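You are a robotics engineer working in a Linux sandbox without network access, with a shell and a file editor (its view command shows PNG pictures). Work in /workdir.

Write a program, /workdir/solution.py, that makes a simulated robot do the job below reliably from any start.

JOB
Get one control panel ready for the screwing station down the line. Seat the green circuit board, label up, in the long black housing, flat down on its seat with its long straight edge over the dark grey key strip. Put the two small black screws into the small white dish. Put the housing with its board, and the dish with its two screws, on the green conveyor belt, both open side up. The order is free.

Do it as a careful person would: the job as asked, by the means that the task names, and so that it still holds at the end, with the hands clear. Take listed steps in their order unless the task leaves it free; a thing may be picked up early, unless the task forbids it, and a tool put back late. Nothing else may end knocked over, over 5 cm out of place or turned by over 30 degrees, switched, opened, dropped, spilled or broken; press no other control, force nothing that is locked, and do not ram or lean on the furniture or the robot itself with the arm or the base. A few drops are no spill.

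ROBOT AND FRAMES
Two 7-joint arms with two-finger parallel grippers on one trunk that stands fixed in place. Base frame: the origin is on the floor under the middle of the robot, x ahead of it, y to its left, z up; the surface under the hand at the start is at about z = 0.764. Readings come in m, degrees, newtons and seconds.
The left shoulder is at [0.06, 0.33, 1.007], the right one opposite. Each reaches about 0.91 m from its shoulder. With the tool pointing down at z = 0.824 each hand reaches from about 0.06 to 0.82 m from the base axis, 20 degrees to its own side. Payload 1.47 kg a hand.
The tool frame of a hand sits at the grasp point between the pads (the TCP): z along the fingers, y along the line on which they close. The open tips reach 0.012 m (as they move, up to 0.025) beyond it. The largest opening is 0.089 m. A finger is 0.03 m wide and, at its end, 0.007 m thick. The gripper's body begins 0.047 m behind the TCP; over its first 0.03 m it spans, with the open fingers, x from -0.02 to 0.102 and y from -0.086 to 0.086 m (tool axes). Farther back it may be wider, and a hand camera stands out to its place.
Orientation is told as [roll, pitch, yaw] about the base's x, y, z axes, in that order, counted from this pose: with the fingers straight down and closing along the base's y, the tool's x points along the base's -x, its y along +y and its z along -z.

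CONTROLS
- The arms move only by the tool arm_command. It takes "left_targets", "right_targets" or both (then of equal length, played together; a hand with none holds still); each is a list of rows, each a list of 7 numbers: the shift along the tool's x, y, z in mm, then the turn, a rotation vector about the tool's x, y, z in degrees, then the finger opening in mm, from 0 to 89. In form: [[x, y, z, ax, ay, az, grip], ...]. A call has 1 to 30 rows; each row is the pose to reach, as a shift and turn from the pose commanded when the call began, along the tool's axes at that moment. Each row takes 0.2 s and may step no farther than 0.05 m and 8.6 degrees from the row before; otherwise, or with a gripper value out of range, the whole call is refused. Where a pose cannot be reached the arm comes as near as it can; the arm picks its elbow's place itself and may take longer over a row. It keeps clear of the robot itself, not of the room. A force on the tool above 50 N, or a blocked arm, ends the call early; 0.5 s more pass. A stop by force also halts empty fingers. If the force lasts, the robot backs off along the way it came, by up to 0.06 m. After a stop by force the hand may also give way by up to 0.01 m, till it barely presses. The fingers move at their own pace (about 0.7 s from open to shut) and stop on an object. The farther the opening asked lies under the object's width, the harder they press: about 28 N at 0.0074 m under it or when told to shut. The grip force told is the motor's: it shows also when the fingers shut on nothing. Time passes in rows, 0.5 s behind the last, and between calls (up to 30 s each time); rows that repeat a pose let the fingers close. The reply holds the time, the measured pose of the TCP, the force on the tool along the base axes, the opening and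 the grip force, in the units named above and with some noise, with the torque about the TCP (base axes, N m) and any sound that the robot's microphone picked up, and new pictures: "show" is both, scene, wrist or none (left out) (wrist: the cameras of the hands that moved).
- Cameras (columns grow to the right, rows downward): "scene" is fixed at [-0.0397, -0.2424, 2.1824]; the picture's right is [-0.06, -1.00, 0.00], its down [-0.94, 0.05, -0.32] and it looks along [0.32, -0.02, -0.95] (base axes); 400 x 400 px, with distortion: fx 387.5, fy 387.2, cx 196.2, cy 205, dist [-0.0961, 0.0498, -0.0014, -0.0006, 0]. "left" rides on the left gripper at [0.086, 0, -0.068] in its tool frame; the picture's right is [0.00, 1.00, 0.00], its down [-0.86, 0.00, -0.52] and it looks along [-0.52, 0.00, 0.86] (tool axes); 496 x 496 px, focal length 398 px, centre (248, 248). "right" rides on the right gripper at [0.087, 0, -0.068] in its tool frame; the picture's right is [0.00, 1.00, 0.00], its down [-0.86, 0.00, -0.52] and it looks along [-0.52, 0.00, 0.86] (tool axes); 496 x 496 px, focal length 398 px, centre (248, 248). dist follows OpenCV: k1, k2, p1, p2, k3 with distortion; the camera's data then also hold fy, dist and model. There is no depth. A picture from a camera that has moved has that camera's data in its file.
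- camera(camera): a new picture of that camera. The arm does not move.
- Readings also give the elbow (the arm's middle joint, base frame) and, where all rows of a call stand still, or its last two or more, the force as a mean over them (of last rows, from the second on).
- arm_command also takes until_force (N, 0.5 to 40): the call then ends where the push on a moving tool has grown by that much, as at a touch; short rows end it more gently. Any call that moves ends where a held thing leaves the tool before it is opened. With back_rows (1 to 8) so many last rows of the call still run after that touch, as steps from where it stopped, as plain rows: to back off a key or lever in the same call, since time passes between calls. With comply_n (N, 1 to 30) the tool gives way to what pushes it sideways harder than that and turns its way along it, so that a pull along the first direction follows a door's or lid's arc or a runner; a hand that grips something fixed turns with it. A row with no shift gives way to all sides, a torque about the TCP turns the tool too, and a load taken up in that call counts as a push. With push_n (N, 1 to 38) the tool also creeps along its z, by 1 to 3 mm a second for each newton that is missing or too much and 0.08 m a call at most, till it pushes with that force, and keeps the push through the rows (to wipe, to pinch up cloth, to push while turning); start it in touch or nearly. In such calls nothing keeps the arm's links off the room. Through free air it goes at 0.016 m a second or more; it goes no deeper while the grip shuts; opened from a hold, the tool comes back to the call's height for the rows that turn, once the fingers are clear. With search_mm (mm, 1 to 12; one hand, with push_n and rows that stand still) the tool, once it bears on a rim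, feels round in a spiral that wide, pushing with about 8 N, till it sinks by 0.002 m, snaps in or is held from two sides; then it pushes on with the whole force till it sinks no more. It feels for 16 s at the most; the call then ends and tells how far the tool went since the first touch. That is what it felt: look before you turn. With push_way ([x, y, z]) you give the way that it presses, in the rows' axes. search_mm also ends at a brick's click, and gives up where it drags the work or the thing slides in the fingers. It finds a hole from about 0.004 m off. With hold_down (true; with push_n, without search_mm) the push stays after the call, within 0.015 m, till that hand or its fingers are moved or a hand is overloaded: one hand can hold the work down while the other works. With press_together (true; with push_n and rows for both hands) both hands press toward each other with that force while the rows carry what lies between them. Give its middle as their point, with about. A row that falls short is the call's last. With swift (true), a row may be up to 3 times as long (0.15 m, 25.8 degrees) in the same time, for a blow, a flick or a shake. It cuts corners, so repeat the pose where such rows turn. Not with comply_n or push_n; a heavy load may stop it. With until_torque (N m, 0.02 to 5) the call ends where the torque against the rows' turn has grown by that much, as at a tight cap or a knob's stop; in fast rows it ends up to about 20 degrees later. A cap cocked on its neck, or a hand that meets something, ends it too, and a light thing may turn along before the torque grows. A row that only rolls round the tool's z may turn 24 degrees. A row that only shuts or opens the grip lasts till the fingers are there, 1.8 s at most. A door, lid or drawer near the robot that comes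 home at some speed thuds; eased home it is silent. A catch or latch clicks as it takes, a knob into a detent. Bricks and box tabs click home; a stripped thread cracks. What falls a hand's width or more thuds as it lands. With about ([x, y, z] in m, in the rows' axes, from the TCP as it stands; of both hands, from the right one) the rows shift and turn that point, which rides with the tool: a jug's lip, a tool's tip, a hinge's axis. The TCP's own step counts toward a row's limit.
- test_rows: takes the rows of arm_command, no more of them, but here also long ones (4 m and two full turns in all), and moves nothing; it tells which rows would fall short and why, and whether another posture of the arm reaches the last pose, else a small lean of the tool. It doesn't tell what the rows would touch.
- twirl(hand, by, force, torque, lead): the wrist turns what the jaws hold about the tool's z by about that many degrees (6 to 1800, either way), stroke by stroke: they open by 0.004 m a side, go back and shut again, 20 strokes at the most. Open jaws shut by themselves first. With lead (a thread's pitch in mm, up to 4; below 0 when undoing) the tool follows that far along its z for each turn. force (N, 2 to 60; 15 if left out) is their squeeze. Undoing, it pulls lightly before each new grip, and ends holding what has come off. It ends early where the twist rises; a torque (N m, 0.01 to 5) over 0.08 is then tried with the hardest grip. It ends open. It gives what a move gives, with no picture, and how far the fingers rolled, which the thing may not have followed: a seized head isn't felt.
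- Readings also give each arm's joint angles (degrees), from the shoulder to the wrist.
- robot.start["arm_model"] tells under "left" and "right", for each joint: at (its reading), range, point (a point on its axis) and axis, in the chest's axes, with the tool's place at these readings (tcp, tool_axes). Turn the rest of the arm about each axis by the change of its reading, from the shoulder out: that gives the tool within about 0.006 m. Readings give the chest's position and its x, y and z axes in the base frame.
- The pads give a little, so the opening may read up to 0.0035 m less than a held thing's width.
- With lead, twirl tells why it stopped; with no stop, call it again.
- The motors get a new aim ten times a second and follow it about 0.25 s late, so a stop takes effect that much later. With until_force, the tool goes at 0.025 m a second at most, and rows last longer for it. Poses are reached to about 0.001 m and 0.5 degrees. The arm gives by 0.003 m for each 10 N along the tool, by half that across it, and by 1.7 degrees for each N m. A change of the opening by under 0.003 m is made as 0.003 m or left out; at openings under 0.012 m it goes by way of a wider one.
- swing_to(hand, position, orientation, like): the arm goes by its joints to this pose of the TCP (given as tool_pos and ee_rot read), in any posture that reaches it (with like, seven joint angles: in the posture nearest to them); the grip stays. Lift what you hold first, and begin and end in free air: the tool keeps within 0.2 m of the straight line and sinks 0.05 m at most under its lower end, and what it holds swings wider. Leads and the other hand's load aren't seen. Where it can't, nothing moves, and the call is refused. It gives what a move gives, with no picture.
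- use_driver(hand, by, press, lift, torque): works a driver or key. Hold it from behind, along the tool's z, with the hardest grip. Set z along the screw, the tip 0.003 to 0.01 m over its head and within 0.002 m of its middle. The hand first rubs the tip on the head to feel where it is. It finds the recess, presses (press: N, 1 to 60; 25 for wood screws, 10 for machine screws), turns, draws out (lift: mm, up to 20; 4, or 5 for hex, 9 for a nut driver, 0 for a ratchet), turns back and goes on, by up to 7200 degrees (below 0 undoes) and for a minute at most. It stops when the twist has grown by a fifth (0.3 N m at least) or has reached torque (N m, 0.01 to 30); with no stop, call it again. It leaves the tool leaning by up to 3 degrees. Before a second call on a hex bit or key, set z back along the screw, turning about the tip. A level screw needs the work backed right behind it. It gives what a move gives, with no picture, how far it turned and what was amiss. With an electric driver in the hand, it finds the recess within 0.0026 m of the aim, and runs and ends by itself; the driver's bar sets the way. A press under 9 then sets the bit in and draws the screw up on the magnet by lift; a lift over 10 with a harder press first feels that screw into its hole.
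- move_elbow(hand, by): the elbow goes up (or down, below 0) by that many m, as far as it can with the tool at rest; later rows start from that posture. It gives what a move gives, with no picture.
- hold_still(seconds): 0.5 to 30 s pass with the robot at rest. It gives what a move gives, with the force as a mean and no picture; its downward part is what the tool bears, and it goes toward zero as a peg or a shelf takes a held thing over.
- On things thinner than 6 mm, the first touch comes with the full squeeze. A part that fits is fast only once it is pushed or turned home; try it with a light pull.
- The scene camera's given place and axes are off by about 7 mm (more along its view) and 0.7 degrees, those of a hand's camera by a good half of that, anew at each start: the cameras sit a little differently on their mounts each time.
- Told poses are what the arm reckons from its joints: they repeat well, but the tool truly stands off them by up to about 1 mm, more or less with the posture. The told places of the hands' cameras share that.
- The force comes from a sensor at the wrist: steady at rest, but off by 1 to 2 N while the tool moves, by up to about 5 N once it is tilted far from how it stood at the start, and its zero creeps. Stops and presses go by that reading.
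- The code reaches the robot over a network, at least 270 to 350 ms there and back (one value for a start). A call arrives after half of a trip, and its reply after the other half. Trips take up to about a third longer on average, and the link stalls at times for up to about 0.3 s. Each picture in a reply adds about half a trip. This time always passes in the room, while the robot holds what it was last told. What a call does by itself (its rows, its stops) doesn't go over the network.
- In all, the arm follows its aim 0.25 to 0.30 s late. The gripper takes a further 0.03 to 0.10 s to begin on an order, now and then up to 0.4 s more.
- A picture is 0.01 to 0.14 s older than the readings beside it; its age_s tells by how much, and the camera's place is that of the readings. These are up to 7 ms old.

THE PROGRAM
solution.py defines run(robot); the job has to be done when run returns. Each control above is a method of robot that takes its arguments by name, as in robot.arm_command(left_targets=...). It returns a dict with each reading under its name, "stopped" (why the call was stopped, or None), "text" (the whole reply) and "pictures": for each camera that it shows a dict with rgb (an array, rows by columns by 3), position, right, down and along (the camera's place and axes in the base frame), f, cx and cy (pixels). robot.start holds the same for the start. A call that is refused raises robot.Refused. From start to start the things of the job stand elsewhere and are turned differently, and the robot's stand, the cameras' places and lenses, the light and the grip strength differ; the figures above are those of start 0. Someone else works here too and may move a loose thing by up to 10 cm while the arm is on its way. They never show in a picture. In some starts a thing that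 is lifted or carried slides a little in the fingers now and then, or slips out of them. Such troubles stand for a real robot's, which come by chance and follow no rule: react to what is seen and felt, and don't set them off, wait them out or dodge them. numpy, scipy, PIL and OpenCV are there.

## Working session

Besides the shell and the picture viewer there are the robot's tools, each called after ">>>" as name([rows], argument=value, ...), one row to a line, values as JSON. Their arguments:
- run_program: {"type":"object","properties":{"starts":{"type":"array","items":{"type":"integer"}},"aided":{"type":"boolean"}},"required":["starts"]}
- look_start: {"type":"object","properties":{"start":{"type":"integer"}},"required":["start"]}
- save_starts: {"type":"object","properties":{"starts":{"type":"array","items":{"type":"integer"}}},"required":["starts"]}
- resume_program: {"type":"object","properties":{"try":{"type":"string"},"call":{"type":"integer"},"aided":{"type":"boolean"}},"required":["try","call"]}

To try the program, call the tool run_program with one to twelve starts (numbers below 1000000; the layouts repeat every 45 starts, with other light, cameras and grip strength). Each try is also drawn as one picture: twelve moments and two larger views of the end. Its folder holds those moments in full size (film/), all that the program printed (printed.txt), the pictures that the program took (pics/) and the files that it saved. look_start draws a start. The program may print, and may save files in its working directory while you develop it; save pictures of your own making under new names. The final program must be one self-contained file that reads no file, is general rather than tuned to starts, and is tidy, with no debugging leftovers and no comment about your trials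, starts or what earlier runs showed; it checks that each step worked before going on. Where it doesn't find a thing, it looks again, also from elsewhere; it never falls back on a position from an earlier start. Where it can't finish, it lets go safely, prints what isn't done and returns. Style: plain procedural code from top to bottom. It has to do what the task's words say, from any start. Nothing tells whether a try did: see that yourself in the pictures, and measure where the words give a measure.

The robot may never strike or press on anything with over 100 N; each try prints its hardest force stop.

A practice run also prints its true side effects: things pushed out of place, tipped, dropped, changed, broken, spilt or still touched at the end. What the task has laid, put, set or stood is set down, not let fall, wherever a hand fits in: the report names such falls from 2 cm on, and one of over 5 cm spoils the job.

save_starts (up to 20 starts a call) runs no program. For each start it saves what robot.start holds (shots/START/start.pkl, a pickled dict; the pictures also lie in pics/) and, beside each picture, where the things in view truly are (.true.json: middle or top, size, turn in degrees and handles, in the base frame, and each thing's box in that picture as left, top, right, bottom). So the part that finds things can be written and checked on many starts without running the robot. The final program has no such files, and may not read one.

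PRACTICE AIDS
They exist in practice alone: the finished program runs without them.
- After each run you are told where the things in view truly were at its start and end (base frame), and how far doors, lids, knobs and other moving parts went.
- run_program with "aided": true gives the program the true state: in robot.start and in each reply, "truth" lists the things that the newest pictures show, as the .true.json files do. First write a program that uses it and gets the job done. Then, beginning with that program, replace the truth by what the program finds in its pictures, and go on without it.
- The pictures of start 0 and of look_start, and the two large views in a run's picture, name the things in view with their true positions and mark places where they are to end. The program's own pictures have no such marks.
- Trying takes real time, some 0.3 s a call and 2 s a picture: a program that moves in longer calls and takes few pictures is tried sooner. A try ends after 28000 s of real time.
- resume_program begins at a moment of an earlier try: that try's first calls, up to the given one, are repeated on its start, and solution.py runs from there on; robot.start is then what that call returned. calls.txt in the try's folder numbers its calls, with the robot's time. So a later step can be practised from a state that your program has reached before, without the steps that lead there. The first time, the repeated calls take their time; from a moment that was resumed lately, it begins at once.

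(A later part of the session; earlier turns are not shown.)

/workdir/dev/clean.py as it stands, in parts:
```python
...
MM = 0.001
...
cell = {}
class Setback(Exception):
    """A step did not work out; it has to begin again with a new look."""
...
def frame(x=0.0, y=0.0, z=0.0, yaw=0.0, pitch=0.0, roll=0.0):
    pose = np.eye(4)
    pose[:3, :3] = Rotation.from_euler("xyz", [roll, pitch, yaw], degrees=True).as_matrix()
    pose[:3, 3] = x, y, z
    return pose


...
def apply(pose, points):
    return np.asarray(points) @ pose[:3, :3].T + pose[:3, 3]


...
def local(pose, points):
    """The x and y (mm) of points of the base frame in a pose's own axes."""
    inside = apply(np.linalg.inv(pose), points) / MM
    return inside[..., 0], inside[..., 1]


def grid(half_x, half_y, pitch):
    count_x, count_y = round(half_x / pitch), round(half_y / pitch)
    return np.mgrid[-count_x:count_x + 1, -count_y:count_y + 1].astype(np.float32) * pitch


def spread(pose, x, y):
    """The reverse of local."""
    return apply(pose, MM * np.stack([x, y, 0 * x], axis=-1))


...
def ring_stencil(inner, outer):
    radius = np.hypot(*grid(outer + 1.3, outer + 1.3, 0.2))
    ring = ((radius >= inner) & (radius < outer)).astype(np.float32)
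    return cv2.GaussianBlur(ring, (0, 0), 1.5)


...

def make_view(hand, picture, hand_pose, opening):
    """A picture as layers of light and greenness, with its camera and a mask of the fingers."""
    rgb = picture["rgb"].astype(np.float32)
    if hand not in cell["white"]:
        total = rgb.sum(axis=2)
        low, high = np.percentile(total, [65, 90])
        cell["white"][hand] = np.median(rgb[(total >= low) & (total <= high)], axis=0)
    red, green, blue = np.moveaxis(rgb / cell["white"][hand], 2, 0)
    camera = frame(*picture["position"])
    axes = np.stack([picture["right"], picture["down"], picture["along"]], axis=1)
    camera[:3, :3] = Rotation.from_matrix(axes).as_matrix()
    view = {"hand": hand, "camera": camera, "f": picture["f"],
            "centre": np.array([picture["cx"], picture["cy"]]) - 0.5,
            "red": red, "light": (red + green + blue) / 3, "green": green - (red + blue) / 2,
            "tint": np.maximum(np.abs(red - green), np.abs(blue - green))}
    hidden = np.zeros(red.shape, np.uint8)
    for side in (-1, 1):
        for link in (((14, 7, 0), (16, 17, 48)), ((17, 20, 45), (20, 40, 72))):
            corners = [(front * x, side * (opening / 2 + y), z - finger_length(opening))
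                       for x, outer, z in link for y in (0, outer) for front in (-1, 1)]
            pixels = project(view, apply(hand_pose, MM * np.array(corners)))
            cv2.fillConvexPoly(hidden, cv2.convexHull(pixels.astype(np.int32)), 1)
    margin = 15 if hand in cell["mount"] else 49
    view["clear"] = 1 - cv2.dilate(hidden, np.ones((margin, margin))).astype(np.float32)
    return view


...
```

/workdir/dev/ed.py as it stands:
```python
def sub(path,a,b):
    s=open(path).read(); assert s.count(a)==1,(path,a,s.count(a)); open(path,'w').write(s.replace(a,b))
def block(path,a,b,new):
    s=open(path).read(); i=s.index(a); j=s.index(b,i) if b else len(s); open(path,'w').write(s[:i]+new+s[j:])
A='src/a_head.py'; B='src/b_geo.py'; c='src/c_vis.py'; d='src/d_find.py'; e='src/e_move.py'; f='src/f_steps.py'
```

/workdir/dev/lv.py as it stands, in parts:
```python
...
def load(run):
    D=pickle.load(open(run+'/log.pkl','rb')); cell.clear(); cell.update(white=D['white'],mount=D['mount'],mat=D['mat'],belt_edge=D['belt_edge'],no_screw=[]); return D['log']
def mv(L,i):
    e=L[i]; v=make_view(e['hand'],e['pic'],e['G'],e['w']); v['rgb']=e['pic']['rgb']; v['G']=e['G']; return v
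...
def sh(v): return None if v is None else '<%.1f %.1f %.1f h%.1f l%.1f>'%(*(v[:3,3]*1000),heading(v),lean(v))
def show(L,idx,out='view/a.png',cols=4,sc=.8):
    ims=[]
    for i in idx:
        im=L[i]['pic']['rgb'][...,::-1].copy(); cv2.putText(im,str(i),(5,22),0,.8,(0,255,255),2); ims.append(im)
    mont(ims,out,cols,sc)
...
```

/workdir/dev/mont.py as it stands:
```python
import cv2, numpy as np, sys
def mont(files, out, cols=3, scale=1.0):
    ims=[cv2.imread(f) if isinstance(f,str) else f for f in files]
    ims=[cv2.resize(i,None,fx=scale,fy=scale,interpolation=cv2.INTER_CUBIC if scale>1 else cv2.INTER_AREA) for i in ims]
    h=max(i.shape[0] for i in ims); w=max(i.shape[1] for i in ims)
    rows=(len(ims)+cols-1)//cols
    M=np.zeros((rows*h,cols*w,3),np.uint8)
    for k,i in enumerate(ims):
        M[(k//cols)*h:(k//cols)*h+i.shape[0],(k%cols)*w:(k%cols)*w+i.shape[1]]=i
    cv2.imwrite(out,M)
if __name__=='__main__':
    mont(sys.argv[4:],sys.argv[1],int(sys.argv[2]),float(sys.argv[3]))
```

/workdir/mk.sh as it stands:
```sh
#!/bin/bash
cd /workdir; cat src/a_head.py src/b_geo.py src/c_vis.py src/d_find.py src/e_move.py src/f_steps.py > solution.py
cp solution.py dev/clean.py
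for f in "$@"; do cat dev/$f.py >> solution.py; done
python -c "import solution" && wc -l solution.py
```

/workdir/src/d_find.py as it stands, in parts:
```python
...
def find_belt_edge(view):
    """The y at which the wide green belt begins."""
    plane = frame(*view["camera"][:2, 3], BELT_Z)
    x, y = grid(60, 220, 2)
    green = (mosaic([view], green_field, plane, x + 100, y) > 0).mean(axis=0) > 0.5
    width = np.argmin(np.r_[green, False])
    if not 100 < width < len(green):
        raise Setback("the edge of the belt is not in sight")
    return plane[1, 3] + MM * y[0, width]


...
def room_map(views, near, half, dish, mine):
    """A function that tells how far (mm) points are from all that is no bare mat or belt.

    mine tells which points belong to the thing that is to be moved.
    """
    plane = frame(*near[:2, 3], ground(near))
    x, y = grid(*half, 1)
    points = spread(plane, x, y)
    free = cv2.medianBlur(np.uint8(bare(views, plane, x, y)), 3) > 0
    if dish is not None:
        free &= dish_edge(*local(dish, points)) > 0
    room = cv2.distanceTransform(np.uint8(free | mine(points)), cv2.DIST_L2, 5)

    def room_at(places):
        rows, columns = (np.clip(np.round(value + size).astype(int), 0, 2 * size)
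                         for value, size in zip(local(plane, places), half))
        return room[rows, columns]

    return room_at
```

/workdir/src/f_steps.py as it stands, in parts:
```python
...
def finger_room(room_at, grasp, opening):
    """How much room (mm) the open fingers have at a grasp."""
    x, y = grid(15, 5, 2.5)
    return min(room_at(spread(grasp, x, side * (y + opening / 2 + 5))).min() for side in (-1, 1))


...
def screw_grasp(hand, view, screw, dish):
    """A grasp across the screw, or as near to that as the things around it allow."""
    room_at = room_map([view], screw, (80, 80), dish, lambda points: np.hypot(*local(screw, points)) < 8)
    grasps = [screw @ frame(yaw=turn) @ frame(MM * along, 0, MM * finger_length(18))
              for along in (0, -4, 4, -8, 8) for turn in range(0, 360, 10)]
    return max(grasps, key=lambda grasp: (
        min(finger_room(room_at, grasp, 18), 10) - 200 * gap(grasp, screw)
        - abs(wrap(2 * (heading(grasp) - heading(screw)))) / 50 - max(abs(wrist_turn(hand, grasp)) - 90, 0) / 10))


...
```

```bash
cd /workdir && grep -nE "!!|>> (pick_|survey|ship_|put_screw|fill_dish|put_back|take)|SOUND|grip" runs/013_start19/trace.txt | cut -c1-200 | sed -n 1,90p; cat dev/lv.py
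```

```text
1:   6.8 >> survey 0
53:  37.4 >> pick_board right <500.0 46.0 760.0 h24.0 l0.0>
54:  46.7    grip right 22 22.6 0.1
60:  58.0 >> take right board <498.8 44.2 760.0 h24.2 l0.0> 0 4.5 10
61:  59.7    grip right 0 7.0 28.5
64:  61.2 !! carry Setback('the right hand was stopped in row 2 (right hand): the held thing left the tool; the commanded pose is now the measured one')
65:  61.2 !! pick_board Setback('the right hand was stopped in row 2 (right hand): the held thing left the tool; the commanded pose is now the measured one')
66:  61.2 !! seat_board Setback('the right hand was stopped in row 2 (right hand): the held thing left the tool; the commanded pose is now the measured one')
67:  61.2 >> put_back right
68:  62.7    grip right 22 21.8 0.1
69:  65.9    grip right 89 88.8 0.1
70:  69.1 >> survey 1
98: 100.5 >> pick_board right <498.0 44.0 760.0 h24.0 l0.0>
99: 106.6    grip right 22 21.5 0.1
105: 118.0 >> take right board <497.0 45.0 760.0 h24.5 l0.0> 0 4.5 10
106: 119.5    grip right 0 6.7 27.8
121: 136.2    grip right 22 21.8 0.1
123: 141.4    grip right 89 88.8 0.1
140: 152.2 >> ship_housing {..}
142: 159.9    grip right 82 82.1 0.1
148: 170.8 >> take right housing <368.0 -246.5 760.1 h0.4 l0.6> 50 65 74
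149: 172.6    grip right 50 69.2 27.7
157: 186.7    grip right 82 81.8 0.1
158: 188.4 >> fill_dish {..}
160: 191.3    grip right 89 88.8 0.0
169: 198.2 >> pick_screw right <375.4 -16.0 760.0 h-136.2 l0.0> <375.4 -16.0 784.7 h43.8 l0.0> <502.8 -365.4 759.8 h-67.5 l0.0>
170: 200.5    grip right 18 17.8 0.3
175: 209.1 >> take right screw <375.4 -16.0 760.0 h-136.2 l0.0> 0 1.8 12
176: 210.5    grip right 0 5.6 26.8
179: 212.0 !! carry Setback('the right hand was stopped in row 2 (right hand): the held thing left the tool; the commanded pose is now the measured one')
180: 212.0 !! pick_screw Setback('the right hand was stopped in row 2 (right hand): the held thing left the tool; the commanded pose is now the measured one')
181: 212.0 !! fill_dish Setback('the right hand was stopped in row 2 (right hand): the held thing left the tool; the commanded pose is now the measured one')
182: 212.0 >> put_back right
183: 213.5    grip right 18 18.1 0.0
184: 216.9    grip right 89 88.8 0.1
185: 220.3 >> survey 2
215: 249.8 >> fill_dish {..}
225: 261.9 >> pick_screw right <375.9 -22.9 760.0 h167.5 l0.0> <375.9 -22.9 784.7 h-12.5 l0.0> <502.6 -365.6 759.7 h-67.6 l0.0>
226: 264.3    grip right 18 17.8 0.0
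231: 273.8 >> take right screw <375.9 -22.9 760.0 h167.5 l0.0> 0 1.8 12
232: 275.3    grip right 0 5.2 26.2
234: 276.6 >> put_screw_in_dish {..}
243: 290.0    grip right 13 12.9 0.0
245: 295.1    grip right 89 88.8 0.1
254: 301.7 >> pick_screw right <622.1 -323.8 760.0 h87.2 l0.0> <622.1 -323.8 784.7 h87.2 l0.0> <502.7 -365.4 759.6 h-67.5 l0.0>
255: 303.8    grip right 18 17.8 0.2
260: 313.6 >> take right screw <622.1 -323.8 760.0 h87.2 l0.0> 0 1.8 12
261: 315.3    grip right 0 5.2 26.9
263: 316.6 >> put_screw_in_dish {..}
272: 329.7    grip right 13 12.9 0.0
274: 334.9    grip right 89 88.4 0.0
281: 337.9 >> ship_dish {..}
289: 342.8    grip right 72 71.8 0.1
293: 351.1 >> take right dish <502.8 -365.7 760.1 h-67.5 l0.2> 45 55 64
294: 352.6    grip right 45 59.9 27.9
299: 360.8 !! carry Setback('the right hand was stopped in row 14 (right hand): the held thing left the tool; the commanded pose is now the measured one')
300: 360.8 !! ship_dish Setback('the right hand was stopped in row 14 (right hand): the held thing left the tool; the commanded pose is now the measured one')
301: 360.8 >> put_back right
302: 362.2    grip right 72 71.8 0.2
303: 365.2    grip right 89 88.4 0.0
304: 368.8 >> survey 3
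334: 399.4 >> fill_dish {..}
342: 407.7 >> ship_dish {..}
import sys,pickle,glob,time; sys.path.insert(0,'dev')
from mont import mont
exec(open('dev/clean.py').read())
np.set_printoptions(precision=2,suppress=True,linewidth=170)
def load(run):
    D=pickle.load(open(run+'/log.pkl','rb')); cell.clear(); cell.update(white=D['white'],mount=D['mount'],mat=D['mat'],belt_edge=D['belt_edge'],no_screw=[]); return D['log']
def mv(L,i):
    e=L[i]; v=make_view(e['hand'],e['pic'],e['G'],e['w']); v['rgb']=e['pic']['rgb']; v['G']=e['G']; return v
def tr(L,i,name):
    return [t for t in (L[i]['truth'] or []) if t['name']==name and 'centre' in t]
def sh(v): return None if v is None else '<%.1f %.1f %.1f h%.1f l%.1f>'%(*(v[:3,3]*1000),heading(v),lean(v))
def show(L,idx,out='view/a.png',cols=4,sc=.8):
    ims=[]
    for i in idx:
        im=L[i]['pic']['rgb'][...,::-1].copy(); cv2.putText(im,str(i),(5,22),0,.8,(0,255,255),2); ims.append(im)
    mont(ims,out,cols,sc)
if __name__=='__main__' and len(sys.argv)>2 and sys.argv[0].endswith('lv.py'):
    show(load(sys.argv[1]),eval(sys.argv[2]),sys.argv[5] if len(sys.argv)>5 else 'view/a.png',int(sys.argv[3]),float(sys.argv[4]))
```

```bash
cd /workdir && cat > /tmp/e3.py <<'E'
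exec(open('dev/ed.py').read())
sub(d,'''    room = cv2.distanceTransform(np.uint8(free | mine(points)), cv2.DIST_L2, 5)
''','''    free = np.uint8(free | mine(points))
    room = cv2.distanceTransform(free, cv2.DIST_L2, 5) - cv2.distanceTransform(1 - free, cv2.DIST_L2, 5)
''')
sub(d,'''    mine tells which points belong to the thing that is to be moved.
''','''    Within such things it is below 0. mine tells which points belong to the thing that is to be moved.
''')
sub(f,'for along in (0, -4, 4, -8, 8) for','for along in (0, -4, 4, -8, 8, -11, 11) for')
E
python /tmp/e3.py && ./mk.sh dbg && sed -n 209,212p runs/013_start20/trace.txt | cut -c1-160 && python - <<'E'
import sys; sys.path.insert(0,'dev')
exec(open('dev/lv.py').read().split("if __name__")[0])
L=load('runs/013_start20')
import re
T=open('runs/013_start20/trace.txt').read().split('\n')
i=int(re.search(r'PIC (\d+)',T[209]).group(1)); print(i)
v=mv(L,i); dish=frame(.6365,-.3409,.76,-74.3); s=frame(.6397,-.3809,.76,170.9)
g=screw_grasp('right',v,s,dish); print(sh(g))
ra=room_map([v],s,(80,80),dish,lambda p: np.hypot(*local(s,p))<8); print(finger_room(ra,g,18))
show(L,[i,i+1],cols=2,sc=1)
E
```

```text
1249 solution.py
 245.4    screws_in -> [<620.2 -344.2 760.0 h-166.7 l0.0>]
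 248.3    PIC 32 right <601.7 -378.0 927.2 h-5.1 l31.0> w88.8 [-16   2  11 135  -2  12   2]
 248.3    spot_screws -> [[<639.7 -380.9 760.0 h170.9 l0.0> 28]]
 248.3 >> pick_screw right <639.7 -380.9 760.0 h170.9 l0.0> <639.7 -380.9 784.7 h-9.1 l0.0> <636.5 -340.9 759.9 h-74.3 l0.0>
32
<641.8 -391.7 784.7 h-79.1 l0.0>
4.0
```

View /workdir/view/a.png

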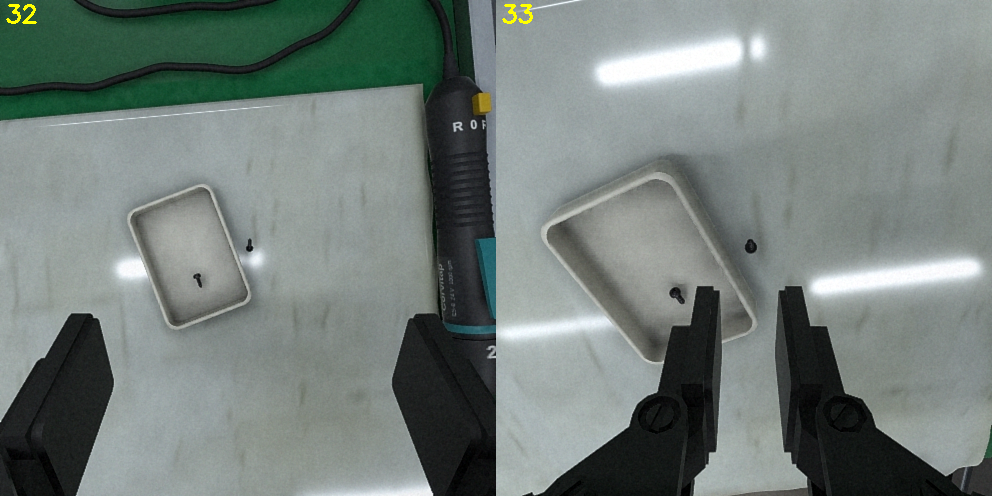

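```bash
cd /workdir && awk 'NR>=98 && NR<=112' runs/013_start20/calls.txt | cut -c1-140
```

```text
98 196.9 s arm_command
99 199.2 s arm_command
100 200.7 s arm_command
101 202.1 s arm_command
102 204.1 s arm_command
103 206.1 s swing_to
104 209.1 s swing_to
105 210.1 s arm_command
106 212.7 s swing_to
107 214.5 s arm_command
108 216.8 s swing_to
109 217.9 s arm_command
110 220.9 s swing_to
111 222.7 s arm_command
112 226.5 s swing_to
```

>>> resume_program(try="013_start20", call=103, aided=true)

```text
start 20: the program ran to its end; ended at 756 s after 240 calls; force stops 0; side effects: none; picture: runs/014_start20/film.png
truly, at the start (base frame, m): circuit board middle [0.507, -0.078, 0.765], turned 146.0 degrees; board seat top [0.471, -0.298, 0.772], turned -90.0 degrees; screw dish top [0.636, -0.342, 0.762], turned 16.0 degrees; small black screw middle [0.537, -0.207, 0.762], turned 168.0 degrees; panel housing middle [0.469, -0.299, 0.775], turned -90.0 degrees; conveyor belt middle [0.335, -0.836, 0.728], turned -90.0 degrees; screw dish middle [0.636, -0.342, 0.769], turned 16.0 degrees; broad dust brush middle [0.711, -0.09, 0.768], turned 92.0 degrees; silicone key strip middle [0.587, 0.217, 0.768], turned -2.0 degrees; lot card middle [0.466, 0.25, 0.761], turned -90.0 degrees; screwdriver bit middle [0.516, -0.528, 0.771], turned to -0.0 degrees (shut 0.0, open 360.0); silicone key strip middle [0.593, 0.239, 0.768], turned -1.0 degrees; silicone key strip middle [0.49, -0.299, 0.767], turned -90.0 degrees; torque ring middle [0.549, -0.528, 0.771], turned to -0.0 degrees (shut -90.0, open 90.0); key strip tray middle [0.59, 0.25, 0.771], turned -92.0 degrees; silicone key strip middle [0.589, 0.261, 0.768], turned -3.0 degrees
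truly, at the end (base frame, m): circuit board middle [0.339, -0.768, 0.781], turned -89.0 degrees; board seat top [0.339, -0.768, 0.776], turned -89.0 degrees; screw dish top [0.636, -0.342, 0.762], turned 16.0 degrees; small black screw middle [0.619, -0.345, 0.766], turned 99.0 degrees; panel housing middle [0.337, -0.769, 0.779], turned -89.0 degrees; conveyor belt middle [0.335, -0.836, 0.728], turned -90.0 degrees; screw dish middle [0.636, -0.342, 0.769], turned 16.0 degrees; screwdriver bit middle [0.516, -0.528, 0.771], turned to -0.0 degrees (shut 0.0, open 360.0); torque ring middle [0.549, -0.528, 0.771], turned to -0.0 degrees (shut -90.0, open 90.0); screwdriver trigger middle [0.608, -0.53, 0.795], turned to -0.0 degrees (shut 0.0, open 9.0); lot card middle [0.466, 0.25, 0.761], turned -90.0 degrees; electric screwdriver middle [0.643, -0.528, 0.771], turned -90.0 degrees; silicone key strip middle [0.593, 0.283, 0.768], turned -3.0 degrees; silicone key strip middle [0.589, 0.261, 0.768], turned -3.0 degrees; key strip tray middle [0.59, 0.25, 0.771], turned -92.0 degrees; silicone key strip middle [0.593, 0.239, 0.768], turned -1.0 degrees
truly, parts that move: screwdriver bit turns from 0 (shut) to 360 (open) degrees: -0 at the start, -0 to -0 on the way, -0 at the end; torque ring turns from -90 (shut) to 90 (open) degrees: -0 at the start, -0 to -0 on the way, -0 at the end; screwdriver trigger turns from 0 (shut) to 9 (open) degrees: -0 at the start, -0 to -0 on the way, -0 at the end; test button slides from 0 (shut) to 4 (open) mm: -0 at the start, -0 to -0 on the way, -0 at the end; tester power switch turns from -12 (shut) to 12 (open) degrees: -12 at the start, -12 to -12 on the way, -12 at the end; direction switch slides from -5 (shut) to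 5 (open) mm: 5 at the start, 5 to 5 on the way, 5 at the end; counter reset button slides from 0 (shut) to 4 (open) mm: -0 at the start, -0 to -0 on the way, -0 at the end; screwdriver speed dial turns from -45 (shut) to 45 (open) degrees: 45 at the start, 45 to 45 on the way, 45 at the end
Setback: the right camera has too few clear views
Setback: the housing is not in sight
Setback: the right camera has too few clear views
Setback: the housing is not in sight
Setback: the right camera has too few clear views
Setback: the housing is not in sight
Setback: the right camera has too few clear views
Setback: the housing is not in sight
Setback: the right camera has too few clear views
Setback: the housing is not in sight
Setback: the right camera has too few clear views
Setback: the housing is not in sight
Setback: the right camera has too few clear views
Setback: the housing is not in sight
Setback: the right camera has too few clear views
Setback: the housing is not in sight
Setback: the right camera has too few clear views
Setback: the housing is not in sight
Setback: the right camera has too few clear views
Setback: the housing is not in sight
Setback: the right camera has too few clear views
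Setback: the housing is not in sight
Setback: the right camera has too few clear views
Setback: the housing is not in sight
Setback: the right camera has too few clear views
Setback: the housing is not in sight
Setback: the right camera has too few clear views
Setback: the housing is not in sight
Setback: the right camera has too few clear views
Setback: the housing is not in sight
Setback: the right camera has too few clear views
Setback: the housing is not in sight
Not done: the board is not seated in the housing; the housing is not on the belt; the two screws are not in the dish; the dish is not on the belt
t 756.1 pics 112
```

```bash
cd /workdir && cat > dev/mkpreset.py <<'E'
import sys,pickle
D=pickle.load(open(sys.argv[1]+'/log.pkl','rb'))
open('dev/preset.py','w').write('''
# ======== practice only: what the earlier try had found out before the moment resumed ========
_work=work
def work(number):
    if number==0:
        cell['white'].update({k:np.array(v) for k,v in %r.items()}); cell['mount'].update({k:np.array(v) for k,v in %r.items()})
        cell['mat']=np.array(%r); cell['belt_edge']=%r
    _work(number)
'''%({k:v.tolist() for k,v in D['white'].items()},{k:v.tolist() for k,v in D['mount'].items()},D['mat'].tolist(),float(D['belt_edge'])))
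E
python dev/mkpreset.py runs/013_start20 && ./mk.sh dbg preset
```

```text
1257 solution.py
```

>>> resume_program(try="013_start20", call=103, aided=true)

```text
start 20: the program ran to its end; ended at 235 s after 14 calls; force stops 0; side effects: none; picture: runs/015_start20/film.png
truly, at the start (base frame, m): circuit board middle [0.507, -0.078, 0.765], turned 146.0 degrees; board seat top [0.471, -0.298, 0.772], turned -90.0 degrees; screw dish top [0.636, -0.342, 0.762], turned 16.0 degrees; small black screw middle [0.537, -0.207, 0.762], turned 168.0 degrees; panel housing middle [0.469, -0.299, 0.775], turned -90.0 degrees; conveyor belt middle [0.335, -0.836, 0.728], turned -90.0 degrees; screw dish middle [0.636, -0.342, 0.769], turned 16.0 degrees; broad dust brush middle [0.711, -0.09, 0.768], turned 92.0 degrees; silicone key strip middle [0.587, 0.217, 0.768], turned -2.0 degrees; lot card middle [0.466, 0.25, 0.761], turned -90.0 degrees; screwdriver bit middle [0.516, -0.528, 0.771], turned to -0.0 degrees (shut 0.0, open 360.0); silicone key strip middle [0.593, 0.239, 0.768], turned -1.0 degrees; silicone key strip middle [0.49, -0.299, 0.767], turned -90.0 degrees; torque ring middle [0.549, -0.528, 0.771], turned to -0.0 degrees (shut -90.0, open 90.0); key strip tray middle [0.59, 0.25, 0.771], turned -92.0 degrees; silicone key strip middle [0.589, 0.261, 0.768], turned -3.0 degrees
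truly, at the end (base frame, m): circuit board middle [0.339, -0.768, 0.781], turned -89.0 degrees; board seat top [0.339, -0.768, 0.776], turned -89.0 degrees; screw dish top [0.636, -0.342, 0.762], turned 16.0 degrees; panel housing middle [0.337, -0.769, 0.779], turned -89.0 degrees; conveyor belt middle [0.335, -0.836, 0.728], turned -90.0 degrees; screw dish middle [0.636, -0.342, 0.769], turned 16.0 degrees; screwdriver bit middle [0.516, -0.528, 0.771], turned to -0.0 degrees (shut 0.0, open 360.0); torque ring middle [0.549, -0.528, 0.771], turned to -0.0 degrees (shut -90.0, open 90.0); lot card middle [0.466, 0.25, 0.761], turned -90.0 degrees; screwdriver trigger middle [0.608, -0.53, 0.795], turned to -0.0 degrees (shut 0.0, open 9.0); electric screwdriver middle [0.643, -0.528, 0.771], turned -90.0 degrees; silicone key strip middle [0.593, 0.283, 0.768], turned -3.0 degrees; silicone key strip middle [0.589, 0.261, 0.768], turned -3.0 degrees; inspection stamp middle [0.5, 0.685, 0.792], turned 0.0 degrees; key strip tray middle [0.59, 0.25, 0.771], turned -92.0 degrees; silicone key strip middle [0.593, 0.239, 0.768], turned -1.0 degrees
truly, parts that move: screwdriver bit turns from 0 (shut) to 360 (open) degrees: -0 at the start, -0 to -0 on the way, -0 at the end; torque ring turns from -90 (shut) to 90 (open) degrees: -0 at the start, -0 to -0 on the way, -0 at the end; screwdriver trigger turns from 0 (shut) to 9 (open) degrees: -0 at the start, -0 to -0 on the way, -0 at the end; direction switch slides from -5 (shut) to 5 (open) mm: 5 at the start, 5 to 5 on the way, 5 at the end
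near @ frame(*(MM * SEAT_AT)))
  File "solution.py", line 474, in measure_board
    board, agree = fit_part(views, board, BOARD_MARKS, (8, 8, 20, 10, 10, 4), (5, 3, 1.5))
                   ~~~~~~~~^^^^^^^^^^^^^^^^^^^^^^^^^^^^^^^^^^^^^^^^^^^^^^^^^^^^^^^^^^^^^^^
  File "solution.py", line 1213, in g
    try: r=f(*a,**k)
           ~^^^^^^^^
  File "solution.py", line 375, in fit_part
    matches = [hit for match, items in marks for hit in match(view, pose, items, search)]
                                                        ~~~~~^^^^^^^^^^^^^^^^^^^^^^^^^^^
  File "solution.py", line 298, in match_rings
    scores = cv2.matchTemplate(patch, stencil, cv2.TM_CCOEFF_NORMED)
cv2.error: OpenCV(4.12.0) /io/opencv/modules/imgproc/src/templmatch.cpp:1168: error: (-215:Assertion failed) (depth == CV_8U || depth == CV_32F) && type == _templ.type() && _img.dims() <= 2 in function 'matchTemplate'


t 234.2 pics 7
```

```bash
cd /workdir && sed -i "s/cell\['white'\].update({k:np.array(v) for/cell['white'].update({k:np.float32(v) for/" dev/mkpreset.py && python dev/mkpreset.py runs/013_start20 && ./mk.sh dbg preset
```

```text
1257 solution.py
```

>>> resume_program(try="013_start20", call=103, aided=true)

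```text
start 20: the program ran to its end; ended at 340 s after 65 calls; force stops 0; side effects: none; picture: runs/016_start20/film.png
truly, at the start (base frame, m): circuit board middle [0.507, -0.078, 0.765], turned 146.0 degrees; board seat top [0.471, -0.298, 0.772], turned -90.0 degrees; screw dish top [0.636, -0.342, 0.762], turned 16.0 degrees; small black screw middle [0.537, -0.207, 0.762], turned 168.0 degrees; panel housing middle [0.469, -0.299, 0.775], turned -90.0 degrees; conveyor belt middle [0.335, -0.836, 0.728], turned -90.0 degrees; screw dish middle [0.636, -0.342, 0.769], turned 16.0 degrees; broad dust brush middle [0.711, -0.09, 0.768], turned 92.0 degrees; silicone key strip middle [0.587, 0.217, 0.768], turned -2.0 degrees; lot card middle [0.466, 0.25, 0.761], turned -90.0 degrees; screwdriver bit middle [0.516, -0.528, 0.771], turned to -0.0 degrees (shut 0.0, open 360.0); silicone key strip middle [0.593, 0.239, 0.768], turned -1.0 degrees; silicone key strip middle [0.49, -0.299, 0.767], turned -90.0 degrees; torque ring middle [0.549, -0.528, 0.771], turned to -0.0 degrees (shut -90.0, open 90.0); key strip tray middle [0.59, 0.25, 0.771], turned -92.0 degrees; silicone key strip middle [0.589, 0.261, 0.768], turned -3.0 degrees
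truly, at the end (base frame, m): circuit board middle [0.339, -0.768, 0.781], turned -89.0 degrees; board seat top [0.339, -0.768, 0.776], turned -89.0 degrees; screw dish top [0.467, -0.696, 0.766], turned -90.0 degrees; panel housing middle [0.337, -0.769, 0.779], turned -89.0 degrees; conveyor belt middle [0.335, -0.836, 0.728], turned -90.0 degrees; screw dish middle [0.467, -0.696, 0.773], turned -90.0 degrees; screwdriver bit middle [0.516, -0.528, 0.771], turned to -0.0 degrees (shut 0.0, open 360.0); torque ring middle [0.549, -0.528, 0.771], turned to -0.0 degrees (shut -90.0, open 90.0); screwdriver trigger middle [0.608, -0.53, 0.795], turned to -0.0 degrees (shut 0.0, open 9.0); lot card middle [0.466, 0.25, 0.761], turned -90.0 degrees; electric screwdriver middle [0.643, -0.528, 0.771], turned -90.0 degrees; silicone key strip middle [0.593, 0.283, 0.768], turned -3.0 degrees; silicone key strip middle [0.589, 0.261, 0.768], turned -3.0 degrees; inspection stamp middle [0.5, 0.685, 0.792], turned 0.0 degrees; key strip tray middle [0.59, 0.25, 0.771], turned -92.0 degrees; silicone key strip middle [0.593, 0.239, 0.768], turned -1.0 degrees
truly, parts that move: screwdriver bit turns from 0 (shut) to 360 (open) degrees: -0 at the start, -0 to -0 on the way, -0 at the end; torque ring turns from -90 (shut) to 90 (open) degrees: -0 at the start, -0 to -0 on the way, -0 at the end; screwdriver trigger turns from 0 (shut) to 9 (open) degrees: -0 at the start, -0 to -0 on the way, -0 at the end; direction switch slides from -5 (shut) to 5 (open) mm: 5 at the start, 5 to 5 on the way, 5 at the end; counter reset button slides from 0 (shut) to 4 (open) mm: -0 at the start, -0 to -0 on the way, -0 at the end; screwdriver speed dial turns from -45 (shut) to 45 (open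) degrees: 45 at the start, 45 to 45 on the way, 45 at the end; supply power switch turns from -12 (shut) to 12 (open) degrees: 12 at the start, 12 to 12 on the way, 12 at the end
The panel and its screws are on the belt.
t 340.0 pics 18
```

```bash
cd /workdir && ./mk.sh && awk 'length>115 {print FILENAME": "FNR": "length}' src/*.py; python - <<'E'
import ast,re
s=open('solution.py').read(); t=ast.parse(s)
names=[n.name for n in t.body if isinstance(n,(ast.FunctionDef,ast.ClassDef))]+[x.id for n in t.body if isinstance(n,ast.Assign) for x in n.targets if isinstance(x,ast.Name)]
for n in names:
    c=len(re.findall(r'\b'+n+r'\b',s))
    if c<2: print('unused',n)
import builtins
G=set(names)|set(dir(builtins))|{'cv2','np','Counter','least_squares','Rotation'}
for fn in t.body:
    if isinstance(fn,ast.FunctionDef):
        st={x.id for x in ast.walk(fn) if isinstance(x,ast.Name) and isinstance(x.ctx,ast.Store)}|{a.arg for x in ast.walk(fn) if isinstance(x,ast.arguments) for a in x.args+x.kwonlyargs+[y for y in (x.vararg,x.kwarg) if y]}|{x.name for x in ast.walk(fn) if isinstance(x,(ast.FunctionDef,ast.ExceptHandler)) and x is not fn and x.name}
        ld={x.id for x in ast.walk(fn) if isinstance(x,ast.Name) and isinstance(x.ctx,ast.Load)}
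        if ld-st-G: print(fn.name,'undefined',ld-st-G)
        if st-ld-{'_'}: print(fn.name,'unused local',st-ld-{'_'})
        if st&set(names): print(fn.name,'shadows',st&set(names))
E
```

```text
1194 solution.py
src/c_vis.py: 219: 116
src/d_find.py: 37: 116
src/e_move.py: 141: 116
src/f_steps.py: 142: 119
unused run
ring_stencil shadows {'radius'}
make_view shadows {'hand_pose'}
find_belt_edge shadows {'width'}
```

```bash
cd /workdir && cat > /tmp/e4.py <<'E'
exec(open('dev/ed.py').read())
sub(B,'''    radius = np.hypot(*grid(outer + 1.3, outer + 1.3, 0.2))
    ring = ((radius >= inner) & (radius < outer)).astype(np.float32)''','''    distance = np.hypot(*grid(outer + 1.3, outer + 1.3, 0.2))
    ring = ((distance >= inner) & (distance < outer)).astype(np.float32)''')
sub(c,'def make_view(hand, picture, hand_pose, opening):','def make_view(hand, picture, pose, opening):')
sub(c,'apply(hand_pose, MM','apply(pose, MM')
sub(d,'''    width = np.argmin(np.r_[green, False])
    if not 100 < width < len(green):
        raise Setback("the edge of the belt is not in sight")
    return plane[1, 3] + MM * y[0, width]''','''    edge = np.argmin(np.r_[green, False])
    if not 100 < edge < len(green):
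        raise Setback("the edge of the belt is not in sight")
    return plane[1, 3] + MM * y[0, edge]''')
E
python /tmp/e4.py && ./mk.sh dbg
```

```text
1249 solution.py
```

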